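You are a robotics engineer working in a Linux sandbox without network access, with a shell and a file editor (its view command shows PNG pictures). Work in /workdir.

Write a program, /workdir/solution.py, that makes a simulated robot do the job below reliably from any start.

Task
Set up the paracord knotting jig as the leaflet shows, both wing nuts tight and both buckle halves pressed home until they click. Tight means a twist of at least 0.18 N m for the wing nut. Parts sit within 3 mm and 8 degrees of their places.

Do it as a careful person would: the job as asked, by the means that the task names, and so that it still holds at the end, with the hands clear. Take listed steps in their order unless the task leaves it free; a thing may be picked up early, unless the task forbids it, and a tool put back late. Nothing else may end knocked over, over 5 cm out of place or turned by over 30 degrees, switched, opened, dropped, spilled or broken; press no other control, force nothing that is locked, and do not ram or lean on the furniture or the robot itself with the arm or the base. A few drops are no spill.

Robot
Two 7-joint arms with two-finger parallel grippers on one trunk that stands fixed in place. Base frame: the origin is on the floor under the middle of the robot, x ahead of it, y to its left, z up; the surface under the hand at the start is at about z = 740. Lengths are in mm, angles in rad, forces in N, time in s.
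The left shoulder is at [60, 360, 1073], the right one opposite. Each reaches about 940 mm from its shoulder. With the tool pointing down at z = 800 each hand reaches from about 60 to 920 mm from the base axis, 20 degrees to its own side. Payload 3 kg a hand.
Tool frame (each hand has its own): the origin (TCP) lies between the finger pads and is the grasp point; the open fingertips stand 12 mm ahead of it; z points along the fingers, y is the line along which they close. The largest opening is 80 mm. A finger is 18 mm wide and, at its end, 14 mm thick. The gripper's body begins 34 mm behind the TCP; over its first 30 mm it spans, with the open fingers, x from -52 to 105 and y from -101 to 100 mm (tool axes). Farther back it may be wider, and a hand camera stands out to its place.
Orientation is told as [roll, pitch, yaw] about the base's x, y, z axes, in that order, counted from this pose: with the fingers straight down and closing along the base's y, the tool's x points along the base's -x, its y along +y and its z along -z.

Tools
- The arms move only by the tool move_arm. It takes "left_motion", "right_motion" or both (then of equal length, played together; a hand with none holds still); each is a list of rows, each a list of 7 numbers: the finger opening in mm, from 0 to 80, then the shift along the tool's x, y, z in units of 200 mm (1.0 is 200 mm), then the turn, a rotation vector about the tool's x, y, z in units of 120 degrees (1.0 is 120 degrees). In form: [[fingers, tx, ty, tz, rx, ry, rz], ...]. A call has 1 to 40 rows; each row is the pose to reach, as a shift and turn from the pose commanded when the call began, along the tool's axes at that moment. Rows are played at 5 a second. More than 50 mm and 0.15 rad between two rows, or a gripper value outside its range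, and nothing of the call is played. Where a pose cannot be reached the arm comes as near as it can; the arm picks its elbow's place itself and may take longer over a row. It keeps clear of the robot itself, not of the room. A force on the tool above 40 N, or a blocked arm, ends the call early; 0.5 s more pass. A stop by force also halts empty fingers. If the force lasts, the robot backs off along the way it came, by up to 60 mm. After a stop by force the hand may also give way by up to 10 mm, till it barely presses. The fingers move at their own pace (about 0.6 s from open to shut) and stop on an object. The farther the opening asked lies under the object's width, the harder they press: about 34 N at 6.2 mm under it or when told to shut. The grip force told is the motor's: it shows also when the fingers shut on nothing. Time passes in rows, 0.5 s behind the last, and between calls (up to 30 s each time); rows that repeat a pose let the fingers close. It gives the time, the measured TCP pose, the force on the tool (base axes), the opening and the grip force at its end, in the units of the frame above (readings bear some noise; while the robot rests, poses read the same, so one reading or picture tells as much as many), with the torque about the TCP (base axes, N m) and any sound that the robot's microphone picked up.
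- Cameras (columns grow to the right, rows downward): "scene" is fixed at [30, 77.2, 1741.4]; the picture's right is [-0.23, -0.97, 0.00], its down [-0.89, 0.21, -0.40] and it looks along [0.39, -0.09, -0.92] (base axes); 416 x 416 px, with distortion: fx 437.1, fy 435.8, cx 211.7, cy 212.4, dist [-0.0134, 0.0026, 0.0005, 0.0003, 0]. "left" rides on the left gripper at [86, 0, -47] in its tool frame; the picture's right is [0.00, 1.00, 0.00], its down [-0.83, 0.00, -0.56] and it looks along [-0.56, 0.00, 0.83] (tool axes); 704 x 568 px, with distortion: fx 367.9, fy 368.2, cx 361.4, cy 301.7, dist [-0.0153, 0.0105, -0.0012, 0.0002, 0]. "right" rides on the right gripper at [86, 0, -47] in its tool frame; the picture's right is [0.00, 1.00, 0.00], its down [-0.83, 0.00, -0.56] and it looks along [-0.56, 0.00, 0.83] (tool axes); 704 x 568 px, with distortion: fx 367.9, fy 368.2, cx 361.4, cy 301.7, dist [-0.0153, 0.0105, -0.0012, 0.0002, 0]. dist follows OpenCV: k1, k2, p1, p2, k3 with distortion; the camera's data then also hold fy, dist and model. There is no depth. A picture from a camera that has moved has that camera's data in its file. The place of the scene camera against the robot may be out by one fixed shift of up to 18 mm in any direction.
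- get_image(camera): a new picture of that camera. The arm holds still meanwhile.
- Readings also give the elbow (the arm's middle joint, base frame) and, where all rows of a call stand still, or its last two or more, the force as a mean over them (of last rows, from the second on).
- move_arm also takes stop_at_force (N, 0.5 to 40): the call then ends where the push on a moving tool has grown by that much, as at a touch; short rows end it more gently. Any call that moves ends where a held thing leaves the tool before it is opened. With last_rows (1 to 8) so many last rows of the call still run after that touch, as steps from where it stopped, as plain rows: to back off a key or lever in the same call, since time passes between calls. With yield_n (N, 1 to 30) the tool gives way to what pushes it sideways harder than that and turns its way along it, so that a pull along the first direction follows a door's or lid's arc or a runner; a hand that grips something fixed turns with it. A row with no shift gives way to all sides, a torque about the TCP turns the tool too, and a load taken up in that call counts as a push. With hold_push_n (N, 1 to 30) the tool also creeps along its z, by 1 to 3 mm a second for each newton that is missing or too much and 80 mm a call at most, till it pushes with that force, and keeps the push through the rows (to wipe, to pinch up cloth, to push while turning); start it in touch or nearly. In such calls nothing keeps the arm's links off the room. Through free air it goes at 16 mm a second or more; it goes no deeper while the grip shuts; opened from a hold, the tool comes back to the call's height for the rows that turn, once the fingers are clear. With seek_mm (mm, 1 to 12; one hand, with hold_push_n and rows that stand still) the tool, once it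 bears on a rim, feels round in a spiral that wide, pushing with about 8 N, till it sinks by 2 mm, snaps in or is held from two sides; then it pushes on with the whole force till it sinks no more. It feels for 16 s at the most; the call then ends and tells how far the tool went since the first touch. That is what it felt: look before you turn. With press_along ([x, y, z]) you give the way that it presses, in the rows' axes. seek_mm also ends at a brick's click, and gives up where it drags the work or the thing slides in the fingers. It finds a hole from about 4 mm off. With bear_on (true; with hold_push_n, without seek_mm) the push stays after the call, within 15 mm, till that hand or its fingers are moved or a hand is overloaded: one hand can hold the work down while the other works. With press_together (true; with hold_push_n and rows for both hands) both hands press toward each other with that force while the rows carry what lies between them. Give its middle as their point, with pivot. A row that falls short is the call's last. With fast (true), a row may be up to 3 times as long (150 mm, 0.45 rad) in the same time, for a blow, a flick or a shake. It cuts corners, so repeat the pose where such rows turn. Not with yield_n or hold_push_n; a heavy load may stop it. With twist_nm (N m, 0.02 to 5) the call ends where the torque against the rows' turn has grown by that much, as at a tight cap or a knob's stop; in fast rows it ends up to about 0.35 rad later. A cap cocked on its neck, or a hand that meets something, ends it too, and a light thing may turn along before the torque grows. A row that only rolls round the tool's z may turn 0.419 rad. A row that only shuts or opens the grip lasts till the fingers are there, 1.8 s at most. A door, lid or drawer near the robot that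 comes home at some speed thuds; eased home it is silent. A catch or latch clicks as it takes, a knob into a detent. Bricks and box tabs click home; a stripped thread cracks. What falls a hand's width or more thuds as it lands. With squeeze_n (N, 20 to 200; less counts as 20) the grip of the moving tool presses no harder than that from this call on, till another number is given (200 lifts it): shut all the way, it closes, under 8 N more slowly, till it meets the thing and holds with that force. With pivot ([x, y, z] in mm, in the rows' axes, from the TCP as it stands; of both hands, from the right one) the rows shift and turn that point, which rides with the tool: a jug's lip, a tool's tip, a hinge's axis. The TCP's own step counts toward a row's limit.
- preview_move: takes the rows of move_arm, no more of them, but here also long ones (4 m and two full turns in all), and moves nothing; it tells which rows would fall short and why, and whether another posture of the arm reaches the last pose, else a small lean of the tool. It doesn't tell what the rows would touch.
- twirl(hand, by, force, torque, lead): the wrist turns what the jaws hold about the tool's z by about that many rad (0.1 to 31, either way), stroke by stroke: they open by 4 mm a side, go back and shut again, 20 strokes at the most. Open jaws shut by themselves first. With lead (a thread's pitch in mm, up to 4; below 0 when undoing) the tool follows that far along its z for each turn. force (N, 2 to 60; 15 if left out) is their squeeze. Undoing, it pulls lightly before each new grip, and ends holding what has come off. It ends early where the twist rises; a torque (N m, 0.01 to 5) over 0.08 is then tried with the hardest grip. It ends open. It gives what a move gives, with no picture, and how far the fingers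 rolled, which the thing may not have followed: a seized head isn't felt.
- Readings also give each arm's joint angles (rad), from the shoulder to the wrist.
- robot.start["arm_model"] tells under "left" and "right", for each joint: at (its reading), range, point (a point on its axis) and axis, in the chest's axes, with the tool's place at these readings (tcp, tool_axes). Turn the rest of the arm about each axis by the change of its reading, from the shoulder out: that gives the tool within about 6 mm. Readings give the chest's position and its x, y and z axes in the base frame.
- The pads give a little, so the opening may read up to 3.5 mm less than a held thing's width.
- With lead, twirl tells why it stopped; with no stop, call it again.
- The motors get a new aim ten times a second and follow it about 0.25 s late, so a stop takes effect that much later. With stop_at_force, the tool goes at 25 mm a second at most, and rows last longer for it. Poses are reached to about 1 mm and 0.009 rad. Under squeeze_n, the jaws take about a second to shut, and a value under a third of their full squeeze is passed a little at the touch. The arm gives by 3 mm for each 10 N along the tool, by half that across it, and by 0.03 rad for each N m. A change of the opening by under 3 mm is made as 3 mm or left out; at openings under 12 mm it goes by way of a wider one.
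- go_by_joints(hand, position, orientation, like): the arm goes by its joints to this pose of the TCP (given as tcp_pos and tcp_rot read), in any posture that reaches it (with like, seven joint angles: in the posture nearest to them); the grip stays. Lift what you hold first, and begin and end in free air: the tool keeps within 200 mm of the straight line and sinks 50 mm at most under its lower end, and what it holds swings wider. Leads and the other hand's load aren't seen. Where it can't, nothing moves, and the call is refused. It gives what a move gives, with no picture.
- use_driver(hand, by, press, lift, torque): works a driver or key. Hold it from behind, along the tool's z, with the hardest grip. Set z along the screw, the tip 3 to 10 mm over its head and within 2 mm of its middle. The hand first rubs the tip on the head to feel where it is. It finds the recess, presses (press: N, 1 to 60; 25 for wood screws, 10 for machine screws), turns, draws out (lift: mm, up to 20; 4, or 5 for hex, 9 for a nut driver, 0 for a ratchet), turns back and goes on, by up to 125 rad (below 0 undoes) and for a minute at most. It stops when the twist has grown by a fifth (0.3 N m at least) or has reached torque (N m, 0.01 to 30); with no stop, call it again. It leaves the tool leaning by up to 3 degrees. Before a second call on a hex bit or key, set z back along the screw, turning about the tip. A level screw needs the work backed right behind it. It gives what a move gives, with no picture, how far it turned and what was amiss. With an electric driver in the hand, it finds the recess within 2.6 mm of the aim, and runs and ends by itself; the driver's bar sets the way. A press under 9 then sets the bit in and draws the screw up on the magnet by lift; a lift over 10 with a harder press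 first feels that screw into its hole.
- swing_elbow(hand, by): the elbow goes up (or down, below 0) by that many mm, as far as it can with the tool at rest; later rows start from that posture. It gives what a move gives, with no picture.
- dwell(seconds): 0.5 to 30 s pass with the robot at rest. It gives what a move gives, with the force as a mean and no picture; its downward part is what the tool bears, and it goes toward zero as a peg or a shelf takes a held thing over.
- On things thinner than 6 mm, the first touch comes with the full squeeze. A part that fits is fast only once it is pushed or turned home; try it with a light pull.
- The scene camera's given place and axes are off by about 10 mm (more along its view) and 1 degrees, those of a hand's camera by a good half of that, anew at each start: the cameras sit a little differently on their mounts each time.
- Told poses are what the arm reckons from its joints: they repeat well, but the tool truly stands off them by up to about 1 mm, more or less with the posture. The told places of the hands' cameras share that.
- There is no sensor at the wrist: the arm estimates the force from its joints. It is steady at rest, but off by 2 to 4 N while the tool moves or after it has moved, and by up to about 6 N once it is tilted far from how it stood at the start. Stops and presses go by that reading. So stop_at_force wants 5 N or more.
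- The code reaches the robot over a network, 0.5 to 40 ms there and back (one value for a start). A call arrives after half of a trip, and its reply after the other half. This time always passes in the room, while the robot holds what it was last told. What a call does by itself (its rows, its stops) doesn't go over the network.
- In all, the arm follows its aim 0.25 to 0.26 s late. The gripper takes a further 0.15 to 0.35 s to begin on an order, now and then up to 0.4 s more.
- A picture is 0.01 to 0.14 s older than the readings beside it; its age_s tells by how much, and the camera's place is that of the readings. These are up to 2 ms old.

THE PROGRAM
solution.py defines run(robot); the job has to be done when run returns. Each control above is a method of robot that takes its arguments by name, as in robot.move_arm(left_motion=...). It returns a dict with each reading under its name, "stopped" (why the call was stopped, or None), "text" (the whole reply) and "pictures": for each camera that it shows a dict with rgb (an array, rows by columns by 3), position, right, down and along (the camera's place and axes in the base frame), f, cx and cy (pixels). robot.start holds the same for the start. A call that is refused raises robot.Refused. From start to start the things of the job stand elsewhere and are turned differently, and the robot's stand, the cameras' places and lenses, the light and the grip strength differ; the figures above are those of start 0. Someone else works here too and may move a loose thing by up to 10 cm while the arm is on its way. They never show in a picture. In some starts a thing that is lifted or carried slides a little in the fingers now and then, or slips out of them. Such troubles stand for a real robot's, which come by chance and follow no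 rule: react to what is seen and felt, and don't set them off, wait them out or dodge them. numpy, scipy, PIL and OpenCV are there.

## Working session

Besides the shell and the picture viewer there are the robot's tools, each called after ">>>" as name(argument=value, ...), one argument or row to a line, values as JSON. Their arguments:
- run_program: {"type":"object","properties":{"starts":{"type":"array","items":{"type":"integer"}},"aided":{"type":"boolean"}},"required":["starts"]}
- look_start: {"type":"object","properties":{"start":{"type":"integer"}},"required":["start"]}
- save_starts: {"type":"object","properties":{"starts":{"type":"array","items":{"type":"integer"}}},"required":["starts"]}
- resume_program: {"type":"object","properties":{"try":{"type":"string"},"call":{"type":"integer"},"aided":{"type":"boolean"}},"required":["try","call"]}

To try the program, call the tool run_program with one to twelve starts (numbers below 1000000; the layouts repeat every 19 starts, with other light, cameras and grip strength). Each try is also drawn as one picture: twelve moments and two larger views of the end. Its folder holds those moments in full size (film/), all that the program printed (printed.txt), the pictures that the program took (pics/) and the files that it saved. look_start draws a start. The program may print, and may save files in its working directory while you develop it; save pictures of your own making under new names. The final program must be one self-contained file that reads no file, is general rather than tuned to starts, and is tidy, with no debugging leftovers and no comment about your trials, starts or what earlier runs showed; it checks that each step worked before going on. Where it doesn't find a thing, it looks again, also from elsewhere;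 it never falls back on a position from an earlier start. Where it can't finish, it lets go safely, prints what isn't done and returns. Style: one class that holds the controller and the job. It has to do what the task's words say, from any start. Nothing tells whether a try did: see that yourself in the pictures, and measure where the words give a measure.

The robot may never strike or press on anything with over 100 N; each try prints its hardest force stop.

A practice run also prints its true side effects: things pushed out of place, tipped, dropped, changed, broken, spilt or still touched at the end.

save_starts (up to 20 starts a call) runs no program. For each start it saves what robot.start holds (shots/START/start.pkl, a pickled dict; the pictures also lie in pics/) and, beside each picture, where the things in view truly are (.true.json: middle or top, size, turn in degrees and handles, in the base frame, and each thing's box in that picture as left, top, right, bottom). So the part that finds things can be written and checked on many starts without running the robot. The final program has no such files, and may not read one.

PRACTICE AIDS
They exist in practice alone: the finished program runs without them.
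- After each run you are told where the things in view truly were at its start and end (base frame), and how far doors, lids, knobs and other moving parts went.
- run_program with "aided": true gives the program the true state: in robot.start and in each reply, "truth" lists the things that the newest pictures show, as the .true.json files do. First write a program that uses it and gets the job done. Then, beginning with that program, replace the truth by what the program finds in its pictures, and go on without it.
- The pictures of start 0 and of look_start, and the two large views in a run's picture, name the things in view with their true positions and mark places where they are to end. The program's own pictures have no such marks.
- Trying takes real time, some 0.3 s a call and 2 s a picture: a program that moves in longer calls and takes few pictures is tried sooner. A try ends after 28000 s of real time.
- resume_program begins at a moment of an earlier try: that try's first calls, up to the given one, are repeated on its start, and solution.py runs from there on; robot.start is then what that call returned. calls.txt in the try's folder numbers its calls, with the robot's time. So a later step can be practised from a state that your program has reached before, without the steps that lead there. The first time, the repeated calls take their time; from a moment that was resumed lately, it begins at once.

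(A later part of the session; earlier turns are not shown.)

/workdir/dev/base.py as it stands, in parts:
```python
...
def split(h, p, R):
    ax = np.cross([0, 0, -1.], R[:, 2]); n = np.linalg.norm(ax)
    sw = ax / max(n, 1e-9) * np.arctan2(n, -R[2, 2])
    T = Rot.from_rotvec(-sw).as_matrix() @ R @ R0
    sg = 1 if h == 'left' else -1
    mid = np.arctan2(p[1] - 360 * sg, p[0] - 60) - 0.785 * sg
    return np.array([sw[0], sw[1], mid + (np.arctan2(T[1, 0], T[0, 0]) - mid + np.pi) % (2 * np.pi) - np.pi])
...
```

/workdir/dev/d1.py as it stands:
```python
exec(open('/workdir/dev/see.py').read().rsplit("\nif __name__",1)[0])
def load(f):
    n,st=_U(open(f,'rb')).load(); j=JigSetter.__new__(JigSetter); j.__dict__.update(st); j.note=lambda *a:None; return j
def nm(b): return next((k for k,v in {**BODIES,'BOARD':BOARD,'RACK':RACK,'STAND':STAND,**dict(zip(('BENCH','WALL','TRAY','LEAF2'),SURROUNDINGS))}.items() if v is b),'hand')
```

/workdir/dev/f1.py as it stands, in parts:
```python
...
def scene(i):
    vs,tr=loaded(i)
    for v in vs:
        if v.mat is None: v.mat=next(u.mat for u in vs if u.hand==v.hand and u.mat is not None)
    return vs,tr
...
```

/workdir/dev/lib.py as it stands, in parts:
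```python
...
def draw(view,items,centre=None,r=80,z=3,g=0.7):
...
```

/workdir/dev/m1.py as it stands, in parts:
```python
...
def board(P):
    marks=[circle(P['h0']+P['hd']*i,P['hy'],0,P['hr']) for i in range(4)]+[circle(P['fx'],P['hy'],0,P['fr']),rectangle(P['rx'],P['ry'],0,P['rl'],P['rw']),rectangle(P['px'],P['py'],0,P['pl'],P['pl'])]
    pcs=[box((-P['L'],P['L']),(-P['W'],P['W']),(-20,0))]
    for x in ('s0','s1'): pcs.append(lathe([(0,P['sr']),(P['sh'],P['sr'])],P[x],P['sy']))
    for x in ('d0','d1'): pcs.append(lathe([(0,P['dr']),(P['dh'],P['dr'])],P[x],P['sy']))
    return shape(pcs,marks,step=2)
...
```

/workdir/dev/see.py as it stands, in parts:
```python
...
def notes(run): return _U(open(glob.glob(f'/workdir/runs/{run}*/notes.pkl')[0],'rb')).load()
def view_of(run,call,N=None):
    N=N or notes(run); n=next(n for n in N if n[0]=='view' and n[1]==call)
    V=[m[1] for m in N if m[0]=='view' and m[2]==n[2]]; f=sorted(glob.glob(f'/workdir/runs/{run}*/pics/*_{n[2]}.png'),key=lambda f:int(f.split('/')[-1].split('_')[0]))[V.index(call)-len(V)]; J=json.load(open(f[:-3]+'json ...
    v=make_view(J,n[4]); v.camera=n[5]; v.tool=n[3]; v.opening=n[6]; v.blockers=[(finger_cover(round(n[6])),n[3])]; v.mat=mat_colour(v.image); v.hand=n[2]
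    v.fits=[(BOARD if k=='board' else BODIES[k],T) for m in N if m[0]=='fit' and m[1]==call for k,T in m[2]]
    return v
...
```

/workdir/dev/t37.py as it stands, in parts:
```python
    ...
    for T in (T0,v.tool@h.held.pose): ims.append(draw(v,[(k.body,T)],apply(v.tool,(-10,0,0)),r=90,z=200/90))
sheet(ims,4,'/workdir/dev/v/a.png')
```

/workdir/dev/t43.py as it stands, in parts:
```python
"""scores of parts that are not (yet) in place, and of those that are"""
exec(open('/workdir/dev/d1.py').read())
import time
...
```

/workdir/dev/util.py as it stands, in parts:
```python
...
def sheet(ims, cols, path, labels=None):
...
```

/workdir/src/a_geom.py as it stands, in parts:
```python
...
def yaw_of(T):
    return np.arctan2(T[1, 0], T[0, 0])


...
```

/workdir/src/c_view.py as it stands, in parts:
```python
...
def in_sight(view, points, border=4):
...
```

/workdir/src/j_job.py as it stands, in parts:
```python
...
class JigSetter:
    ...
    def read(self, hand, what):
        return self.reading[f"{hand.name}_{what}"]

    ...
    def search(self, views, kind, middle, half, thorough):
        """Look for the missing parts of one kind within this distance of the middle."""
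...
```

>>> run_program(
  starts=[1333,2471,3612,4753,5894,7035,8177,9323,10467,11596,12746,13888],
)

```text
start 1333: the program ran to its end; ended at 1505 s after 871 calls; force stops 0; side effects: none; picture: runs/053_start1333/film.png
truly, at the start (base frame, mm): jig board middle [610.0, -75.0, 772.0], turned -90.0 degrees; red end block middle [499.0, 47.0, 763.0], turned -69.0 degrees; nylon collar middle [611.0, 292.0, 744.0], turned 169.0 degrees; blue end block middle [404.0, -254.0, 764.0], turned 51.0 degrees; nylon collar middle [378.0, -127.0, 744.0], turned 177.0 degrees; rod block middle [392.0, -34.0, 758.0], turned -68.0 degrees; knotting rod middle [615.0, 232.0, 792.0], turned -86.0 degrees; cord peg middle [467.0, 297.0, 760.0], turned 14.0 degrees; knotting rod middle [619.0, 184.0, 792.0], turned -86.0 degrees; cord peg middle [376.0, 130.0, 760.0], turned -26.0 degrees; knotting rod middle [565.0, 228.0, 792.0], turned -86.0 degrees; cord peg middle [391.0, 295.0, 760.0], turned 113.0 degrees; knotting rod middle [569.0, 180.0, 792.0], turned -86.0 degrees; cord peg middle [464.0, 128.0, 760.0], turned -133.0 degrees; core ball middle [507.0, -218.0, 754.0], turned 131.0 degrees; rod spacer middle [503.0, -96.0, 745.0], turned 112.0 degrees
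truly, at the end (base frame, mm): jig board middle [605.0, -79.0, 772.0], turned -91.0 degrees; red end block middle [586.0, 69.0, 783.0], turned -91.0 degrees; nylon collar middle [582.0, -152.0, 790.0], turned -87.0 degrees; blue end block middle [582.0, -123.0, 784.0], turned 89.0 degrees; nylon collar middle [587.0, 97.0, 790.0], turned 130.0 degrees; rod block middle [603.0, -229.0, 764.0], turned -1.0 degrees; knotting rod middle [588.0, -243.0, 809.0], turned -86.0 degrees; cord peg middle [644.0, -29.0, 766.0], turned 13.0 degrees; knotting rod middle [617.0, -244.0, 809.0], turned -84.0 degrees; cord peg middle [643.0, -85.0, 766.0], turned -57.0 degrees; knotting rod middle [588.0, -215.0, 809.0], turned -102.0 degrees; cord peg middle [645.0, 26.0, 766.0], turned 112.0 degrees; knotting rod middle [618.0, -215.0, 809.0], turned -131.0 degrees; cord peg middle [646.0, 80.0, 766.0], turned -134.0 degrees; core ball middle [603.0, -229.0, 795.0], turned 115.0 degrees; rod spacer middle [603.0, -229.0, 849.0], turned 89.0 degrees
871 calls 1504.5 s, fitted 20

start 2471: the program ran to its end; ended at 975 s after 521 calls; force stops 0; side effects: none; picture: runs/053_start2471/film.png
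truly, at the start (base frame, mm): jig board middle [522.0, 135.0, 772.0], turned -91.0 degrees; red end block middle [338.0, 253.0, 763.0], turned -109.0 degrees; nylon collar middle [701.0, 462.0, 744.0], turned 14.0 degrees; blue end block middle [335.0, 53.0, 764.0], turned 113.0 degrees; nylon collar middle [557.0, -99.0, 744.0], turned 39.0 degrees; rod block middle [362.0, 154.0, 758.0], turned -167.0 degrees; knotting rod middle [532.0, 434.0, 792.0], turned -90.0 degrees; cord peg middle [288.0, 395.0, 760.0], turned -73.0 degrees; knotting rod middle [532.0, 386.0, 792.0], turned -90.0 degrees; cord peg middle [429.0, 482.0, 760.0], turned 172.0 degrees; knotting rod middle [482.0, 434.0, 792.0], turned -90.0 degrees; cord peg middle [482.0, 483.0, 760.0], turned 24.0 degrees; knotting rod middle [482.0, 386.0, 792.0], turned -90.0 degrees; cord peg middle [430.0, 205.0, 760.0], turned -177.0 degrees; core ball middle [410.0, -61.0, 754.0], turned 58.0 degrees; rod spacer middle [414.0, 38.0, 745.0], turned -103.0 degrees
truly, at the end (base frame, mm): jig board middle [522.0, 135.0, 772.0], turned -91.0 degrees; red end block middle [502.0, 282.0, 783.0], turned -91.0 degrees; nylon collar middle [503.0, 310.0, 790.0], turned 16.0 degrees; blue end block middle [499.0, 91.0, 784.0], turned 89.0 degrees; nylon collar middle [586.0, -24.0, 744.0], turned 33.0 degrees; rod block middle [362.0, 154.0, 758.0], turned -167.0 degrees; knotting rod middle [532.0, 434.0, 792.0], turned -90.0 degrees; cord peg middle [288.0, 395.0, 760.0], turned -73.0 degrees; knotting rod middle [532.0, 386.0, 792.0], turned -90.0 degrees; cord peg middle [429.0, 482.0, 760.0], turned 172.0 degrees; knotting rod middle [482.0, 434.0, 792.0], turned -90.0 degrees; cord peg middle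 [482.0, 483.0, 760.0], turned 24.0 degrees; knotting rod middle [482.0, 386.0, 792.0], turned -90.0 degrees; cord peg middle [430.0, 205.0, 760.0], turned -177.0 degrees; core ball middle [410.0, -61.0, 754.0], turned 58.0 degrees; rod spacer middle [414.0, 38.0, 745.0], turned -103.0 degrees
Trouble: the left hand did not get there: stopped in row 8 (left hand): the held thing left the tool; the commanded pose is now th
Trouble: the left hand did not get there: stopped in row 10 (left hand): the held thing left the tool; the commanded pose is now t
Trouble: the collar was not found
Trouble: the fingers met something on the way to the collar
Trouble: the collar cannot be reached
Trouble: the collar cannot be reached
Trouble: the collar cannot be reached
Trouble: the collar cannot be reached
Trouble: the collar was not found
521 calls 975.3 s, fitted 3

start 3612: the program ran to its end; ended at 1501 s after 881 calls; force stops 0; side effects: none; picture: runs/053_start3612/film.png
truly, at the start (base frame, mm): jig board middle [560.0, -25.0, 772.0], turned -90.0 degrees; red end block middle [369.0, 104.0, 763.0], turned -79.0 degrees; nylon collar middle [687.0, 268.0, 744.0], turned 94.0 degrees; blue end block middle [426.0, -219.0, 764.0], turned -123.0 degrees; nylon collar middle [455.0, -126.0, 744.0], turned -155.0 degrees; rod block middle [409.0, 5.0, 758.0], turned -95.0 degrees; knotting rod middle [560.0, 299.0, 792.0], turned -90.0 degrees; cord peg middle [351.0, 194.0, 760.0], turned -122.0 degrees; knotting rod middle [560.0, 251.0, 792.0], turned -90.0 degrees; cord peg middle [478.0, 362.0, 760.0], turned 105.0 degrees; knotting rod middle [510.0, 299.0, 792.0], turned -90.0 degrees; cord peg middle [670.0, 351.0, 760.0], turned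 -91.0 degrees; knotting rod middle [510.0, 251.0, 792.0], turned -90.0 degrees; cord peg middle [437.0, 93.0, 760.0], turned -46.0 degrees; core ball middle [545.0, -465.0, 754.0], turned 12.0 degrees; rod spacer middle [388.0, -82.0, 745.0], turned 91.0 degrees
truly, at the end (base frame, mm): jig board middle [559.0, -26.0, 772.0], turned -89.0 degrees; red end block middle [535.0, 120.0, 783.0], turned -89.0 degrees; nylon collar middle [534.0, 148.0, 790.0], turned 95.0 degrees; blue end block middle [537.0, -72.0, 784.0], turned 91.0 degrees; nylon collar middle [538.0, -99.0, 790.0], turned -155.0 degrees; rod block middle [561.0, -177.0, 764.0], turned -179.0 degrees; knotting rod middle [546.0, -163.0, 809.0], turned -179.0 degrees; cord peg middle [595.0, 79.0, 766.0], turned -121.0 degrees; knotting rod middle [547.0, -192.0, 809.0], turned -59.0 degrees; cord peg middle [595.0, 134.0, 766.0], turned -164.0 degrees; knotting rod middle [575.0, -162.0, 809.0], turned 136.0 degrees; cord peg middle [597.0, -31.0, 766.0], turned -91.0 degrees; knotting rod middle [576.0, -191.0, 809.0], turned -44.0 degrees; cord peg middle [596.0, 24.0, 766.0], turned -46.0 degrees; core ball middle [561.0, -177.0, 795.0], turned 43.0 degrees; rod spacer middle [561.0, -177.0, 849.0], turned 1.0 degrees
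Trouble: the right hand missed the rod block
881 calls 1500.5 s, fitted 20

start 4753: the program ran to its end; ended at 1415 s after 820 calls; force stops 0; side effects: none; picture: runs/053_start4753/film.png
truly, at the start (base frame, mm): jig board middle [610.0, -75.0, 772.0], turned -90.0 degrees; red end block middle [499.0, 47.0, 763.0], turned -69.0 degrees; nylon collar middle [611.0, 292.0, 744.0], turned 169.0 degrees; blue end block middle [404.0, -254.0, 764.0], turned 51.0 degrees; nylon collar middle [378.0, -127.0, 744.0], turned 177.0 degrees; rod block middle [392.0, -34.0, 758.0], turned -68.0 degrees; knotting rod middle [615.0, 232.0, 792.0], turned -86.0 degrees; cord peg middle [467.0, 297.0, 760.0], turned 14.0 degrees; knotting rod middle [619.0, 184.0, 792.0], turned -86.0 degrees; cord peg middle [376.0, 130.0, 760.0], turned -26.0 degrees; knotting rod middle [565.0, 228.0, 792.0], turned -86.0 degrees; cord peg middle [391.0, 295.0, 760.0], turned 113.0 degrees; knotting rod middle [569.0, 180.0, 792.0], turned -86.0 degrees; cord peg middle [464.0, 128.0, 760.0], turned -133.0 degrees; core ball middle [507.0, -218.0, 754.0], turned 131.0 degrees; rod spacer middle [503.0, -96.0, 745.0], turned 112.0 degrees
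truly, at the end (base frame, mm): jig board middle [608.0, -77.0, 772.0], turned -89.0 degrees; red end block middle [584.0, 71.0, 783.0], turned -89.0 degrees; nylon collar middle [588.0, -150.0, 790.0], turned -87.0 degrees; blue end block middle [587.0, -122.0, 784.0], turned 91.0 degrees; nylon collar middle [583.0, 99.0, 790.0], turned 133.0 degrees; rod block middle [611.0, -226.0, 764.0], turned 1.0 degrees; knotting rod middle [597.0, -241.0, 809.0], turned -84.0 degrees; cord peg middle [645.0, -26.0, 766.0], turned 14.0 degrees; knotting rod middle [626.0, -240.0, 809.0], turned -84.0 degrees; cord peg middle [646.0, -80.0, 766.0], turned -55.0 degrees; knotting rod middle [597.0, -212.0, 809.0], turned -100.0 degrees; cord peg middle [645.0, 29.0, 766.0], turned 114.0 degrees; knotting rod middle [626.0, -211.0, 809.0], turned -130.0 degrees; cord peg middle [644.0, 84.0, 766.0], turned -133.0 degrees; core ball middle [611.0, -226.0, 795.0], turned -153.0 degrees; rod spacer middle [612.0, -226.0, 849.0], turned 91.0 degrees
820 calls 1415.1 s, fitted 20

start 5894: the program ran to its end; ended at 1609 s after 920 calls; force stops 0; side effects: none; picture: runs/053_start5894/film.png
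truly, at the start (base frame, mm): jig board middle [560.0, -25.0, 772.0], turned -90.0 degrees; red end block middle [355.0, 134.0, 763.0], turned 124.0 degrees; nylon collar middle [432.0, 185.0, 744.0], turned -138.0 degrees; blue end block middle [367.0, -153.0, 764.0], turned -141.0 degrees; nylon collar middle [463.0, -1.0, 744.0], turned -158.0 degrees; rod block middle [374.0, -37.0, 758.0], turned 41.0 degrees; knotting rod middle [560.0, 299.0, 792.0], turned -90.0 degrees; cord peg middle [423.0, 100.0, 760.0], turned -120.0 degrees; knotting rod middle [560.0, 251.0, 792.0], turned -90.0 degrees; cord peg middle [607.0, 366.0, 760.0], turned -134.0 degrees; knotting rod middle [510.0, 299.0, 792.0], turned -90.0 degrees; cord peg middle [432.0, 139.0, 760.0], turned -82.0 degrees; knotting rod middle [510.0, 251.0, 792.0], turned -90.0 degrees; cord peg middle [687.0, 336.0, 760.0], turned -160.0 degrees; core ball middle [635.0, -356.0, 754.0], turned -77.0 degrees; rod spacer middle [462.0, -67.0, 745.0], turned 176.0 degrees
truly, at the end (base frame, mm): jig board middle [560.0, -24.0, 772.0], turned -90.0 degrees; red end block middle [537.0, 123.0, 783.0], turned -89.0 degrees; nylon collar middle [537.0, 151.0, 790.0], turned -108.0 degrees; blue end block middle [538.0, -69.0, 784.0], turned 90.0 degrees; nylon collar middle [539.0, -97.0, 790.0], turned 97.0 degrees; rod block middle [561.0, -174.0, 764.0], turned 90.0 degrees; knotting rod middle [576.0, -189.0, 809.0], turned 180.0 degrees; cord peg middle [598.0, 81.0, 766.0], turned 15.0 degrees; knotting rod middle [576.0, -160.0, 809.0], turned -60.0 degrees; cord peg middle [598.0, 26.0, 766.0], turned -164.0 degrees; knotting rod middle [547.0, -188.0, 809.0], turned 136.0 degrees; cord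 peg middle [598.0, 136.0, 766.0], turned -81.0 degrees; knotting rod middle [547.0, -160.0, 809.0], turned -70.0 degrees; cord peg middle [598.0, -29.0, 766.0], turned -116.0 degrees; core ball middle [561.0, -174.0, 795.0], turned -107.0 degrees; rod spacer middle [562.0, -174.0, 849.0], turned -180.0 degrees
Trouble: the right hand did not get there: stopped in row 10 (right hand): the held thing left the tool; the commanded pose is now
Trouble: the rod does not sit in the left hand
920 calls 1608.8 s, fitted 20

start 7035: the program ran to its end; ended at 1621 s after 942 calls; force stops 0; side effects: none; picture: runs/053_start7035/film.png
truly, at the start (base frame, mm): jig board middle [510.0, 25.0, 772.0], turned -90.0 degrees; red end block middle [298.0, 174.0, 763.0], turned -97.0 degrees; nylon collar middle [358.0, -90.0, 744.0], turned 37.0 degrees; blue end block middle [304.0, -151.0, 764.0], turned -13.0 degrees; nylon collar middle [296.0, -28.0, 744.0], turned 40.0 degrees; rod block middle [395.0, 68.0, 758.0], turned 35.0 degrees; knotting rod middle [510.0, 349.0, 792.0], turned -90.0 degrees; cord peg middle [406.0, 172.0, 760.0], turned 137.0 degrees; knotting rod middle [510.0, 301.0, 792.0], turned -90.0 degrees; cord peg middle [693.0, 357.0, 760.0], turned -148.0 degrees; knotting rod middle [460.0, 349.0, 792.0], turned -90.0 degrees; cord peg middle [293.0, 308.0, 760.0], turned 112.0 degrees; knotting rod middle [460.0, 301.0, 792.0], turned -90.0 degrees; cord peg middle [350.0, 202.0, 760.0], turned -28.0 degrees; core ball middle [453.0, -359.0, 754.0], turned 58.0 degrees; rod spacer middle [307.0, 67.0, 745.0], turned 25.0 degrees
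truly, at the end (base frame, mm): jig board middle [511.0, 25.0, 772.0], turned -90.0 degrees; red end block middle [488.0, 171.0, 783.0], turned -90.0 degrees; nylon collar middle [488.0, 200.0, 790.0], turned -14.0 degrees; blue end block middle [490.0, -20.0, 784.0], turned 91.0 degrees; nylon collar middle [489.0, -48.0, 790.0], turned -34.0 degrees; rod block middle [512.0, -126.0, 764.0], turned 90.0 degrees; knotting rod middle [527.0, -140.0, 809.0], turned -180.0 degrees; cord peg middle [549.0, 20.0, 766.0], turned 123.0 degrees; knotting rod middle [527.0, -111.0, 809.0], turned -75.0 degrees; cord peg middle [548.0, 185.0, 766.0], turned -103.0 degrees; knotting rod middle [498.0, -140.0, 809.0], turned 135.0 degrees; cord peg middle [549.0, 130.0, 766.0], turned 112.0 degrees; knotting rod middle [498.0, -111.0, 809.0], turned -44.0 degrees; cord peg middle [549.0, 76.0, 766.0], turned -29.0 degrees; core ball middle [512.0, -126.0, 795.0], turned 58.0 degrees; rod spacer middle [513.0, -125.0, 849.0], turned 0.0 degrees
Trouble: the fingers met something on the way to the collar
Trouble: the left hand missed the wing nut
942 calls 1621.0 s, fitted 20

start 8177: the program ran to its end; ended at 1409 s after 809 calls; force stops 0; side effects: none; picture: runs/053_start8177/film.png
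truly, at the start (base frame, mm): jig board middle [510.0, 25.0, 772.0], turned -90.0 degrees; red end block middle [276.0, 108.0, 763.0], turned -89.0 degrees; nylon collar middle [298.0, 248.0, 744.0], turned 65.0 degrees; blue end block middle [282.0, -154.0, 764.0], turned 87.0 degrees; nylon collar middle [422.0, -358.0, 744.0], turned 22.0 degrees; rod block middle [363.0, 161.0, 758.0], turned 10.0 degrees; knotting rod middle [510.0, 349.0, 792.0], turned -90.0 degrees; cord peg middle [379.0, 232.0, 760.0], turned 153.0 degrees; knotting rod middle [510.0, 301.0, 792.0], turned -90.0 degrees; cord peg middle [303.0, 379.0, 760.0], turned 41.0 degrees; knotting rod middle [460.0, 349.0, 792.0], turned -90.0 degrees; cord peg middle [422.0, 226.0, 760.0], turned 36.0 degrees; knotting rod middle [460.0, 301.0, 792.0], turned -90.0 degrees; cord peg middle [645.0, 362.0, 760.0], turned 53.0 degrees; core ball middle [390.0, -130.0, 754.0], turned 86.0 degrees; rod spacer middle [310.0, -10.0, 745.0], turned 7.0 degrees
truly, at the end (base frame, mm): jig board middle [509.0, 24.0, 772.0], turned -91.0 degrees; red end block middle [490.0, 171.0, 783.0], turned -91.0 degrees; nylon collar middle [486.0, -49.0, 790.0], turned 34.0 degrees; blue end block middle [487.0, -20.0, 784.0], turned 89.0 degrees; nylon collar middle [490.0, 199.0, 790.0], turned -9.0 degrees; rod block middle [507.0, -126.0, 764.0], turned -91.0 degrees; knotting rod middle [492.0, -112.0, 809.0], turned 179.0 degrees; cord peg middle [548.0, 74.0, 766.0], turned 150.0 degrees; knotting rod middle [492.0, -141.0, 809.0], turned -61.0 degrees; cord peg middle [550.0, 184.0, 766.0], turned 39.0 degrees; knotting rod middle [521.0, -112.0, 809.0], turned 134.0 degrees; cord peg middle [549.0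, 128.0, 766.0], turned -145.0 degrees; knotting rod middle [520.0, -141.0, 809.0], turned -50.0 degrees; cord peg middle [547.0, 18.0, 766.0], turned 55.0 degrees; core ball middle [507.0, -126.0, 795.0], turned 145.0 degrees; rod spacer middle [507.0, -126.0, 849.0], turned 0.0 degrees
809 calls 1408.7 s, fitted 20

start 9323: the program ran to its end; ended at 1483 s after 850 calls; force stops 0; side effects: none; picture: runs/053_start9323/film.png
truly, at the start (base frame, mm): jig board middle [510.0, -25.0, 772.0], turned -90.0 degrees; red end block middle [333.0, 110.0, 763.0], turned -111.0 degrees; nylon collar middle [637.0, 296.0, 744.0], turned 112.0 degrees; blue end block middle [310.0, -176.0, 764.0], turned -104.0 degrees; nylon collar middle [399.0, 39.0, 744.0], turned 154.0 degrees; rod block middle [313.0, 4.0, 758.0], turned -104.0 degrees; knotting rod middle [510.0, 299.0, 792.0], turned -90.0 degrees; cord peg middle [315.0, 184.0, 760.0], turned -1.0 degrees; knotting rod middle [510.0, 251.0, 792.0], turned -90.0 degrees; knotting rod middle [460.0, 299.0, 792.0], turned -90.0 degrees; cord peg middle [407.0, 89.0, 760.0], turned -38.0 degrees; knotting rod middle [460.0, 251.0, 792.0], turned -90.0 degrees; cord peg middle [672.0, 222.0, 760.0], turned -77.0 degrees; core ball middle [269.0, -326.0, 754.0], turned 108.0 degrees; rod spacer middle [386.0, -191.0, 745.0], turned -3.0 degrees; lacing fid middle [500.0, -288.0, 784.0], turned -95.0 degrees
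truly, at the end (base frame, mm): jig board middle [510.0, -25.0, 772.0], turned -90.0 degrees; red end block middle [489.0, 122.0, 783.0], turned -90.0 degrees; nylon collar middle [488.0, 150.0, 790.0], turned 98.0 degrees; blue end block middle [488.0, -71.0, 784.0], turned 90.0 degrees; nylon collar middle [489.0, -98.0, 790.0], turned 80.0 degrees; rod block middle [511.0, -175.0, 764.0], turned 180.0 degrees; knotting rod middle [496.0, -161.0, 809.0], turned 180.0 degrees; cord peg middle [548.0, 25.0, 766.0], turned -46.0 degrees; knotting rod middle [496.0, -190.0, 809.0], turned -61.0 degrees; cord peg middle [549.0, 80.0, 766.0], turned 83.0 degrees; knotting rod middle [526.0, -161.0, 809.0], turned 135.0 degrees; cord peg middle [548.0, -30.0, 766.0], turned -37.0 degrees; knotting rod middle [525.0, -190.0, 809.0], turned -45.0 degrees; cord peg middle [548.0, 135.0, 766.0], turned 13.0 degrees; core ball middle [511.0, -175.0, 795.0], turned 76.0 degrees; rod spacer middle [511.0, -175.0, 849.0], turned 0.0 degrees
850 calls 1482.8 s, fitted 20

start 10467: the program ran to its end; ended at 1806 s after 1022 calls; force stops 0; side effects: none; picture: runs/053_start10467/film.png
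truly, at the start (base frame, mm): jig board middle [510.0, 25.0, 772.0], turned -90.0 degrees; red end block middle [383.0, 174.0, 763.0], turned 15.0 degrees; nylon collar middle [306.0, 291.0, 744.0], turned 49.0 degrees; blue end block middle [311.0, -212.0, 764.0], turned 74.0 degrees; nylon collar middle [425.0, 87.0, 744.0], turned -20.0 degrees; rod block middle [364.0, 57.0, 758.0], turned -92.0 degrees; knotting rod middle [536.0, 324.0, 792.0], turned -97.0 degrees; cord peg middle [608.0, 344.0, 760.0], turned 58.0 degrees; knotting rod middle [530.0, 277.0, 792.0], turned -97.0 degrees; cord peg middle [333.0, 404.0, 760.0], turned -11.0 degrees; knotting rod middle [487.0, 330.0, 792.0], turned -97.0 degrees; cord peg middle [286.0, 364.0, 760.0], turned -138.0 degrees; knotting rod middle [481.0, 283.0, 792.0], turned -97.0 degrees; cord peg middle [484.0, 399.0, 760.0], turned 14.0 degrees; core ball middle [393.0, -9.0, 754.0], turned -179.0 degrees; rod spacer middle [322.0, -58.0, 745.0], turned -4.0 degrees
truly, at the end (base frame, mm): jig board middle [507.0, 25.0, 772.0], turned -90.0 degrees; red end block middle [486.0, 172.0, 783.0], turned -90.0 degrees; nylon collar middle [486.0, -48.0, 790.0], turned -85.0 degrees; blue end block middle [485.0, -20.0, 784.0], turned 91.0 degrees; nylon collar middle [485.0, 199.0, 790.0], turned 27.0 degrees; rod block middle [508.0, -126.0, 764.0], turned 0.0 degrees; knotting rod middle [493.0, -112.0, 809.0], turned 173.0 degrees; cord peg middle [545.0, 20.0, 766.0], turned 74.0 degrees; knotting rod middle [493.0, -140.0, 809.0], turned -82.0 degrees; cord peg middle [545.0, 129.0, 766.0], turned -11.0 degrees; knotting rod middle [523.0, -141.0, 809.0], turned -52.0 degrees; cord peg middle [545.0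, 185.0, 766.0], turned -138.0 degrees; knotting rod middle [523.0, -112.0, 809.0], turned 144.0 degrees; cord peg middle [546.0, 75.0, 766.0], turned 89.0 degrees; core ball middle [508.0, -126.0, 795.0], turned 166.0 degrees; rod spacer middle [508.0, -126.0, 849.0], turned 0.0 degrees
Trouble: the left hand did not get there: stopped in row 1 (left hand): the held thing left the tool; the commanded pose is now th
Trouble: the right hand did not get there: stopped in row 6 (right hand): the held thing left the tool; the commanded pose is now 
Trouble: the right hand did not get there: stopped in row 17 (right hand): the held thing left the tool; the commanded pose is now
1022 calls 1805.7 s, fitted 20

start 11596: the program ran to its end; ended at 1961 s after 1110 calls; force stops 0; side effects: none; picture: runs/053_start11596/film.png
truly, at the start (base frame, mm): jig board middle [710.0, 25.0, 772.0], turned -90.0 degrees; red end block middle [521.0, 215.0, 763.0], turned 176.0 degrees; nylon collar middle [844.0, 294.0, 744.0], turned 140.0 degrees; blue end block middle [565.0, -151.0, 764.0], turned -124.0 degrees; nylon collar middle [479.0, 4.0, 744.0], turned 88.0 degrees; rod block middle [542.0, -16.0, 758.0], turned -101.0 degrees; knotting rod middle [710.0, 349.0, 792.0], turned -90.0 degrees; cord peg middle [579.0, 50.0, 760.0], turned -61.0 degrees; knotting rod middle [710.0, 301.0, 792.0], turned -90.0 degrees; cord peg middle [535.0, 421.0, 760.0], turned -18.0 degrees; knotting rod middle [660.0, 349.0, 792.0], turned -90.0 degrees; cord peg middle [487.0, 126.0, 760.0], turned -140.0 degrees; knotting rod middle [660.0, 301.0, 792.0], turned -90.0 degrees; cord peg middle [579.0, 415.0, 760.0], turned -171.0 degrees; core ball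 middle [498.0, -235.0, 754.0], turned -138.0 degrees; rod spacer middle [591.0, 119.0, 745.0], turned -45.0 degrees
truly, at the end (base frame, mm): jig board middle [711.0, 24.0, 772.0], turned -89.0 degrees; red end block middle [688.0, 170.0, 783.0], turned -89.0 degrees; nylon collar middle [689.0, -49.0, 790.0], turned -160.0 degrees; blue end block middle [690.0, -21.0, 784.0], turned 91.0 degrees; nylon collar middle [687.0, 199.0, 790.0], turned 75.0 degrees; rod block middle [713.0, -126.0, 764.0], turned 1.0 degrees; knotting rod middle [728.0, -140.0, 809.0], turned -75.0 degrees; cord peg middle [748.0, 20.0, 766.0], turned -59.0 degrees; knotting rod middle [699.0, -112.0, 809.0], turned -104.0 degrees; cord peg middle [747.0, 129.0, 766.0], turned -17.0 degrees; knotting rod middle [727.0, -111.0, 809.0], turned -74.0 degrees; cord peg middle [748.0, 75.0, 766.0], turned -140.0 degrees; knotting rod middle [698.0, -140.0, 809.0], turned -134.0 degrees; cord peg middle [747.0, 185.0, 766.0], turned 89.0 degrees; core ball middle [713.0, -126.0, 795.0], turned -64.0 degrees; rod spacer middle [714.0, -125.0, 849.0], turned -90.0 degrees
Trouble: the fingers met something on the way to the wing nut
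Trouble: the right hand did not get there: stopped in row 3 (right hand): the held thing left the tool; the commanded pose is now 
Trouble: the right hand missed the wing nut
Trouble: the left hand did not get there: stopped in row 4 (left hand): the held thing left the tool; the commanded pose is now th
1110 calls 1961.0 s, fitted 20

start 12746: the program ran to its end; ended at 1512 s after 869 calls; force stops 0; side effects: none; picture: runs/053_start12746/film.png
truly, at the start (base frame, mm): jig board middle [710.0, 25.0, 772.0], turned -90.0 degrees; red end block middle [511.0, 131.0, 763.0], turned 119.0 degrees; nylon collar middle [595.0, -63.0, 744.0], turned -174.0 degrees; blue end block middle [519.0, -91.0, 764.0], turned 104.0 degrees; nylon collar middle [485.0, -223.0, 744.0], turned -72.0 degrees; rod block middle [597.0, 186.0, 758.0], turned -83.0 degrees; knotting rod middle [704.0, 323.0, 792.0], turned -91.0 degrees; cord peg middle [522.0, 30.0, 760.0], turned -81.0 degrees; knotting rod middle [703.0, 275.0, 792.0], turned -91.0 degrees; cord peg middle [824.0, 280.0, 760.0], turned -93.0 degrees; knotting rod middle [654.0, 324.0, 792.0], turned -91.0 degrees; cord peg middle [665.0, 385.0, 760.0], turned 55.0 degrees; knotting rod middle [653.0, 276.0, 792.0], turned -91.0 degrees; cord peg middle [510.0, 383.0, 760.0], turned -59.0 degrees; core ball middle [615.0, -249.0, 774.0], turned 96.0 degrees; rod spacer middle [578.0, 22.0, 745.0], turned -103.0 degrees
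truly, at the end (base frame, mm): jig board middle [710.0, 26.0, 772.0], turned -90.0 degrees; red end block middle [687.0, 172.0, 783.0], turned -90.0 degrees; nylon collar middle [687.0, 201.0, 790.0], turned 126.0 degrees; blue end block middle [689.0, -20.0, 784.0], turned 90.0 degrees; nylon collar middle [688.0, -48.0, 790.0], turned -86.0 degrees; rod block middle [711.0, -125.0, 764.0], turned 0.0 degrees; knotting rod middle [725.0, -139.0, 809.0], turned -62.0 degrees; cord peg middle [748.0, 21.0, 766.0], turned -80.0 degrees; knotting rod middle [696.0, -111.0, 809.0], turned -106.0 degrees; cord peg middle [747.0, 186.0, 766.0], turned -79.0 degrees; knotting rod middle [725.0, -111.0, 809.0], turned -77.0 degrees; cord peg middle [747.0, 75.0, 766.0], turned 146.0 degrees; knotting rod middle [696.0, -140.0, 809.0], turned -137.0 degrees; cord peg middle [747.0, 131.0, 766.0], turned -29.0 degrees; core ball middle [711.0, -125.0, 795.0], turned 171.0 degrees; rod spacer middle [711.0, -125.0, 849.0], turned -90.0 degrees
869 calls 1511.8 s, fitted 20

start 13888: the program ran to its end; ended at 1445 s after 826 calls; force stops 0; side effects: none; picture: runs/053_start13888/film.png
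truly, at the start (base frame, mm): jig board middle [510.0, 25.0, 772.0], turned -90.0 degrees; red end block middle [377.0, 197.0, 763.0], turned 15.0 degrees; nylon collar middle [353.0, 137.0, 744.0], turned -21.0 degrees; blue end block middle [314.0, -108.0, 764.0], turned -76.0 degrees; nylon collar middle [293.0, -234.0, 744.0], turned 124.0 degrees; rod block middle [394.0, 65.0, 758.0], turned -174.0 degrees; knotting rod middle [510.0, 349.0, 792.0], turned -90.0 degrees; cord peg middle [368.0, 407.0, 760.0], turned -157.0 degrees; knotting rod middle [510.0, 301.0, 792.0], turned -90.0 degrees; cord peg middle [285.0, 143.0, 760.0], turned 1.0 degrees; knotting rod middle [460.0, 349.0, 792.0], turned -90.0 degrees; cord peg middle [301.0, 392.0, 760.0], turned 27.0 degrees; knotting rod middle [460.0, 301.0, 792.0], turned -90.0 degrees; cord peg middle [571.0, 289.0, 747.0], turned 88.0 degrees; core ball middle [360.0, -203.0, 754.0], turned -20.0 degrees; rod spacer middle [304.0, 60.0, 745.0], turned -165.0 degrees
truly, at the end (base frame, mm): jig board middle [509.0, 27.0, 772.0], turned -91.0 degrees; red end block middle [490.0, 174.0, 783.0], turned -91.0 degrees; nylon collar middle [490.0, 202.0, 790.0], turned -21.0 degrees; blue end block middle [487.0, -18.0, 784.0], turned 89.0 degrees; nylon collar middle [486.0, -46.0, 790.0], turned 123.0 degrees; rod block middle [507.0, -123.0, 764.0], turned 89.0 degrees; knotting rod middle [493.0, -108.0, 809.0], turned 179.0 degrees; cord peg middle [548.0, 77.0, 766.0], turned -68.0 degrees; knotting rod middle [492.0, -137.0, 809.0], turned -61.0 degrees; cord peg middle [547.0, 21.0, 766.0], turned -29.0 degrees; knotting rod middle [522.0, -109.0, 809.0], turned 134.0 degrees; cord peg middle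 [549.0, 131.0, 766.0], turned 26.0 degrees; knotting rod middle [521.0, -138.0, 809.0], turned -46.0 degrees; cord peg middle [549.0, 186.0, 766.0], turned -57.0 degrees; core ball middle [507.0, -123.0, 795.0], turned -36.0 degrees; rod spacer middle [507.0, -123.0, 849.0], turned 89.0 degrees
826 calls 1444.6 s, fitted 20
```

```bash
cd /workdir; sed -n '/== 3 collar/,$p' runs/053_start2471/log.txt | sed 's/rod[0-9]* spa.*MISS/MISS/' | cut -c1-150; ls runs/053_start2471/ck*
```

```text
 183  281.0 == 3 collar
 183  281.0 plan collar [557. -99. 741.] left cost 4.68 lean 0.00 yaw -2.09
   [194 move_arm] heard: thud / stopped in row 10 (left hand): the held thing left the tool
Trouble: the left hand did not get there: stopped in row 10 (left hand): the held thing left the tool; the commanded pose is now the measured one
 235  344.3 place collar 0.15 [ 3.77 -4.17  6.  ]
 235  344.3 stock [522. 135.] 2 MISSING ['wing nut']
 235  344.3 == 3 collar
 235  344.3 plan collar [473. 519. 752.] left cost 10.78 lean 0.00 yaw -1.31
 242  384.3 confirm 0.27 [-4.39  4.  ] True
 242  384.3 plan collar [476. 519. 741.] left cost 4.50 lean 0.00 yaw 1.05
 246  405.0 confirm 0.08 [-4.06 -4.84] True
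Trouble: the collar was not found
 287  468.0 place collar 0.1 [-3.64 -0.82 18.  ]
 287  468.0 stock [522. 134.] 2 MISSING []
 287  468.0 == 3 collar
 287  468.0 plan collar [583. -26. 750.] right cost 18.60 lean 0.00 yaw 0.00
 291  500.9 confirm 0.45 [2.37 0.4 ] True
 295  507.6 touch 13.53
Trouble: the fingers met something on the way to the collar
 336  549.6 place collar 0.16 [4.54 4.46 2.  ]
 336  549.6 stock [522. 135.] 2 MISSING []
 336  549.6 == 3 collar
Trouble: the collar cannot be reached
 377  622.0 place collar 0.13 [2.34 3.92 6.  ]
 377  622.0 stock [522. 134.] 2 MISSING []
 377  622.0 == 3 collar
Trouble: the collar cannot be reached
 418  692.4 place collar 0.15 [4.08 3.57 8.  ]
 418  692.4 stock [522. 135.] 2 MISSING []
 418  692.4 == 3 collar
Trouble: the collar cannot be reached
 459  763.5 place collar 0.13 [2.65 3.49 8.  ]
 459  763.5 stock [522. 134.] 2 MISSING []
 459  763.5 == 3 collar
 459  763.5 plan collar [586. -25. 741.] left cost 9.86 lean 0.18 yaw -0.00
 466  804.4 confirm 0.09 [-0.29  0.11] True
Trouble: the collar cannot be reached
 507  873.5 place collar 0.15 [4.41 3.34 2.  ]
 507  873.5 stock [522. 135.] 2 MISSING []
 507  873.5 == 3 collar
 507  873.5 plan collar [586. -25. 741.] right cost 14.70 lean 0.18 yaw -0.00
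 511  906.3 confirm 0.09 [0.42 0.44] True
 511  906.3 plan collar [ 691. -105.  752.] right cost 19.97 lean 0.35 yaw 1.80
 515  936.5 confirm 0.01 [ 1.44 -3.56] True
Trouble: the collar was not found
Not done: collar
Not done: wing nut
Not done: orange buckle
Not done: purple buckle
Not done: rod block
Not done: ball
Not done: rod
Not done: spacer
Not done: peg
Not done: fid
The job is not finished.
runs/053_start2471/ck108.pkl
runs/053_start2471/ck119.pkl
runs/053_start2471/ck160.pkl
runs/053_start2471/ck183.pkl
runs/053_start2471/ck194.pkl
runs/053_start2471/ck235.pkl
runs/053_start2471/ck246.pkl
runs/053_start2471/ck287.pkl
runs/053_start2471/ck295.pkl
runs/053_start2471/ck336.pkl
runs/053_start2471/ck377.pkl
runs/053_start2471/ck418.pkl
runs/053_start2471/ck459.pkl
runs/053_start2471/ck466.pkl
runs/053_start2471/ck507.pkl
runs/053_start2471/ck60.pkl
runs/053_start2471/ck83.pkl
```

View /workdir/runs/053_start2471/film.png

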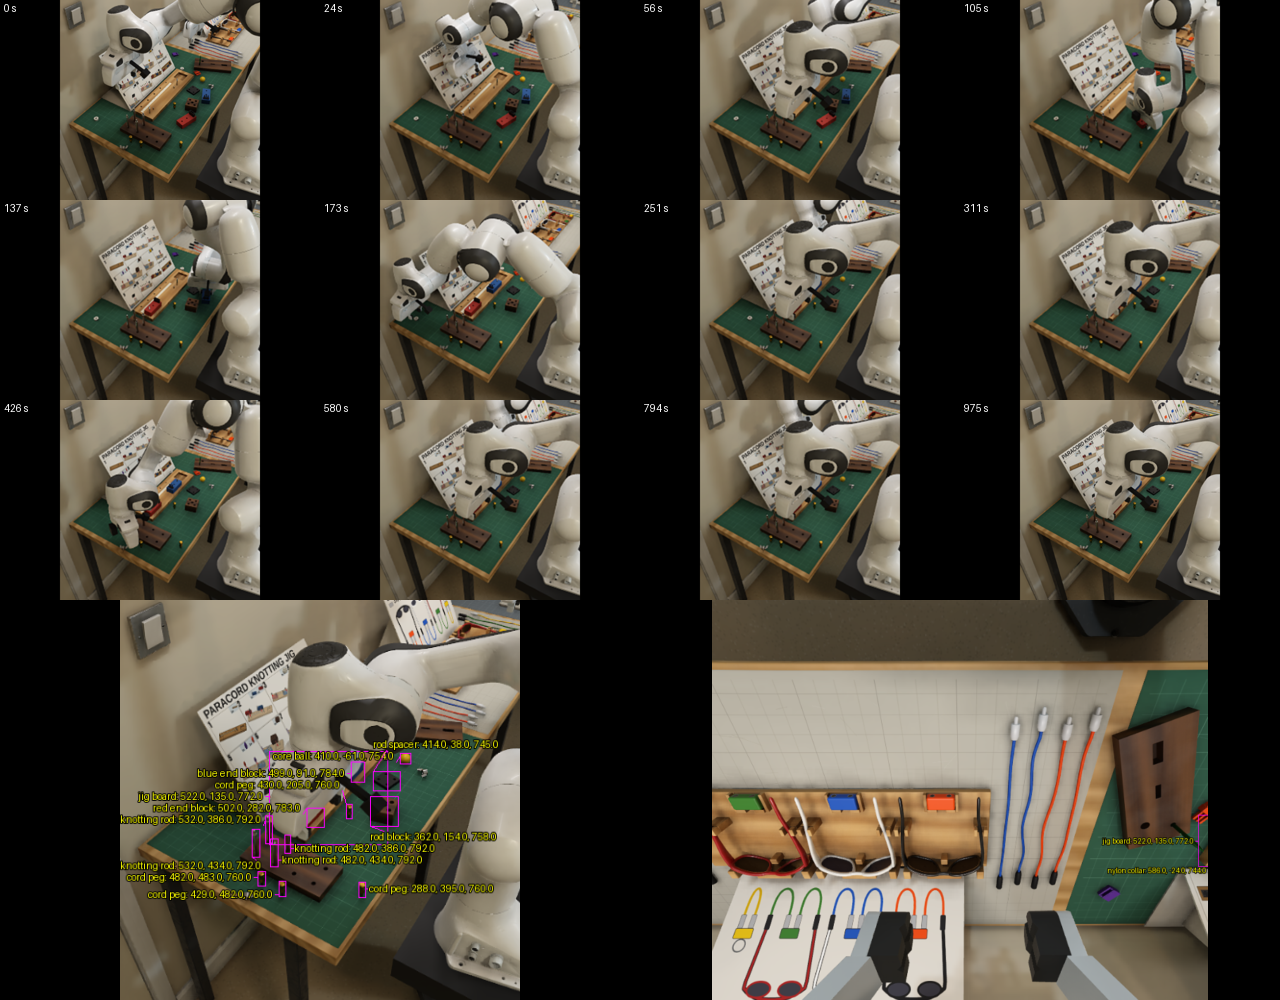

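```bash
cd /workdir; export OMP_NUM_THREADS=1 OPENBLAS_NUM_THREADS=1; python - <<'EOF'
exec(open('/workdir/dev/d1.py').read())
run='053_start2471'; N=notes(run); j=load(f'/workdir/runs/{run}/ck459.pkl')
print(j.scene.board[:3,3],np.degrees(yaw_of(j.scene.board)),j.scene.leaflet[:3,3],np.degrees(yaw_of(j.scene.leaflet)))
P=np.array([586,-24,745.]); ims=[]
C=[n[1] for n in N if n[0]=='view' and n[1]>194]
for c in C:
    v=view_of(run,c,N)
    if in_sight(v,P[None]).all() and (c<300 or c in(466,511)) :
        im=np.ascontiguousarray(draw(v,[],P,r=60,z=2.5)); cv2.putText(im,str(c),(3,14),0,0.5,(255,255,0)); ims.append(im)
print(len(ims)); sheet(ims[-12:],4,'/workdir/dev/v/a.png')
EOF
```

```text
[522.2  134.49 760.61] -90.80213107067239 [596.24 128.38 740.  ] 0.03517104823361004
12
```

View /workdir/dev/v/a.png

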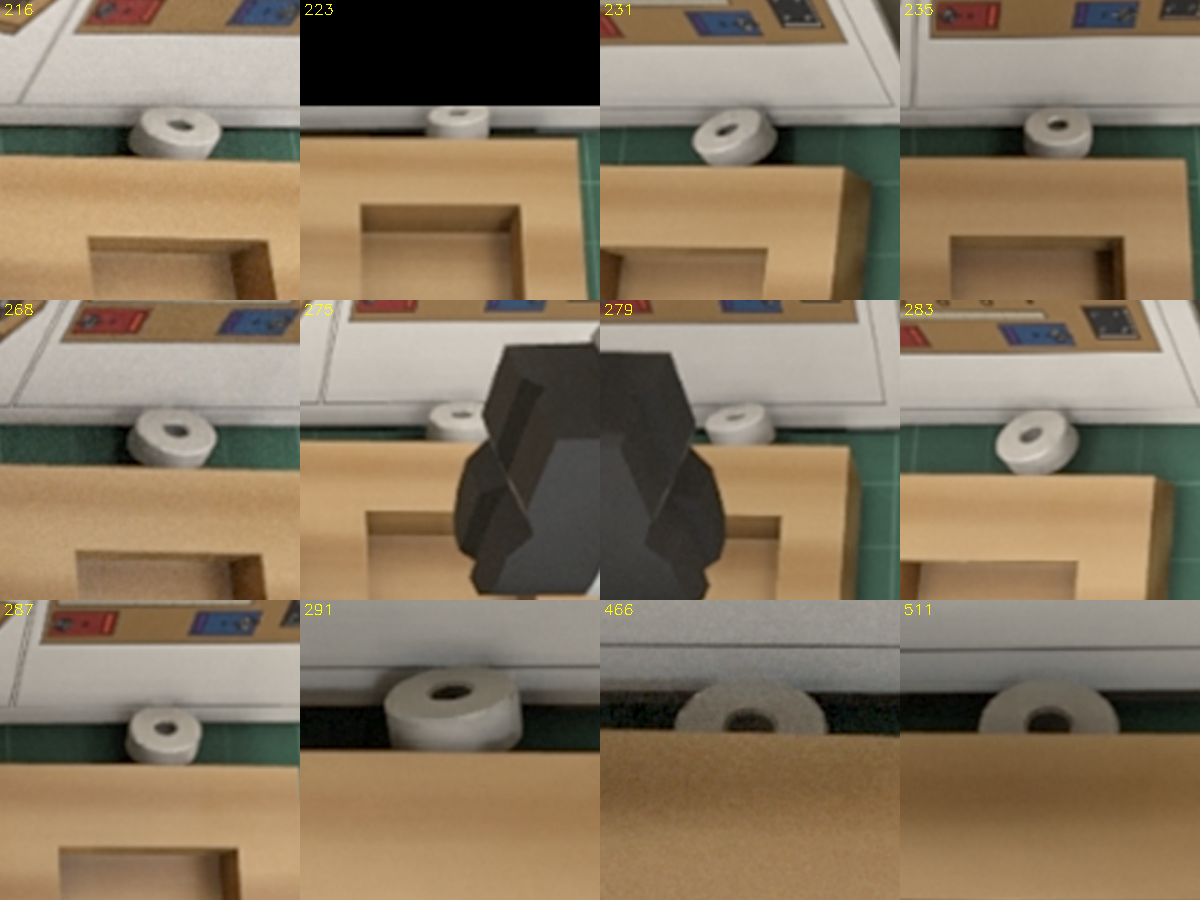

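```bash
cd /workdir; export OMP_NUM_THREADS=1 OPENBLAS_NUM_THREADS=1; cat > dev/t44.py <<'EOF'
"""where slipped parts were let go and found again"""
import glob,re,sys,numpy as np,json
rows=[]
for f in sorted(glob.glob('/workdir/runs/0*/log.txt')):
    run=f.split('/')[3]
    if run[:3] not in sys.argv[1:]: continue
    L=open(f).read().splitlines(); B=None; last=None
    for i,l in enumerate(L):
        m=re.search(r'stock \[\s*(-?\d+)\.\s+(-?\d+)\.',l)
        if m: B=np.array(m.groups(),float)
        m=re.search(r'plan (\D+) \[\s*(-?\d+)\.\s+(-?\d+)\.\s+(-?\d+)\.',l)
        if m: last=(m[1],np.array(m.groups()[1:],float))
        if l.startswith('Trouble') and ('held thing left' in l or 'does not sit' in l):
            nx=next((re.search(r'plan (\D+) \[\s*(-?\d+)\.\s+(-?\d+)\.\s+(-?\d+)\.',k) for k in L[i:] if ' plan ' in k and '[' in k),None)
            row=re.search(r'row (\d+)',l)
            if nx: p=np.array(nx.groups()[1:],float); print(f'{run[:3]}/{run[9:]:6}{last[0]:14} row {row[1] if row else "-":3} from',(last[1][:2]-B).astype(int),'next',(p[:2]-B).astype(int),int(p[2]))
EOF
python dev/t44.py 033 035 037 041 047 050 051 053
```

```text
033/15    rod            row -   from [ -6 311] next [-137  -96] 740
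033/6     blue block     row 1   from [-146 -176] next [-145 -165] 740
033/6     wing nut       row 1   from [-169 -151] next [-164 -150] 747
033/6     wing nut       row 1   from [-170 -190] next [-176 -189] 747
033/9     collar         row 16  from [  96 -290] next [-196  231] 740
033/9     collar         row 2   from [-196  231] next [-190  241] 740
035/19    rod block      row 12  from [-109   35] next [   1 -150] 746
035/31    rod            row 14  from [  8 302] next [-39 353] 745
035/33    peg            row 4   from [-140    9] next [-143 -103] 747
037/39    red block      row 3   from [-184  117] next [-183  118] 740
037/39    wing nut       row 4   from [-39 399] next [-35 377] 740
037/39    rod block      row 4   from [-160   19] next [-161   41] 740
037/39    rod block      row 2   from [-159   42] next [-160   55] 740
037/55    wing nut       row 4   from [-119  -69] next [-137 -170] 747
037/55    wing nut       row 2   from [-140 -170] next [-111 -165] 740
037/55    peg            row 3   from [-24 374] next [-24 375] 740
041/70    wing nut       row 3   from [-175  140] next [-174  137] 749
047/77    wing nut       row 3   from [-160 -157] next [-160 -173] 747
047/82    orange buckle  row 12  from [ -35 -435] next [-110 -142] 746
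047/82    orange buckle  row 3   from [-109 -141] next [-122 -133] 746
047/82    rod            row 13  from [-49 276] next [-34  61] 760
047/85    red block      row 3   from [-110  169] next [-110  169] 740
047/85    rod block      row 2   from [-155   61] next [-155   60] 740
047/85    peg            row 9   from [-221  166] next [-196  304] 740
047/91    red block      row 13  from [-184   80] next [  28 -137] 784
047/91    red block      row 3   from [  28 -137] next [  27 -142] 786
050/111   red block      row 4   from [-199  105] next [-195   -5] 760
051/123   orange buckle  row 28  from [ -89 -392] next [-184 -165] 745
051/124   wing nut       row 3   from [-114 -208] next [-224  325] 748
051/124   wing nut       row 3   from [ -90 -198] next [ -90 -188] 748
053/10467 collar         row 1   from [-84  62] next [-86  59] 740
053/10467 wing nut       row 6   from [-142 -174] next [-152 -161] 747
053/10467 rod block      row 17  from [-146   32] next [  -2 -152] 760
053/11596 wing nut       row 3   from [-187   42] next [-180 -143] 749
053/11596 peg            row 4   from [-129  391] next [ 37 380] 747
053/2471  collar         row 8   from [177 326] next [127 289] 741
053/2471  collar         row 10  from [  35 -234] next [-49 384] 752
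053/5894  purple buckle  row 10  from [-205 -290] next [-219 -100] 745
053/5894  rod            row -   from [-50 275] next [-132   50] 740
```

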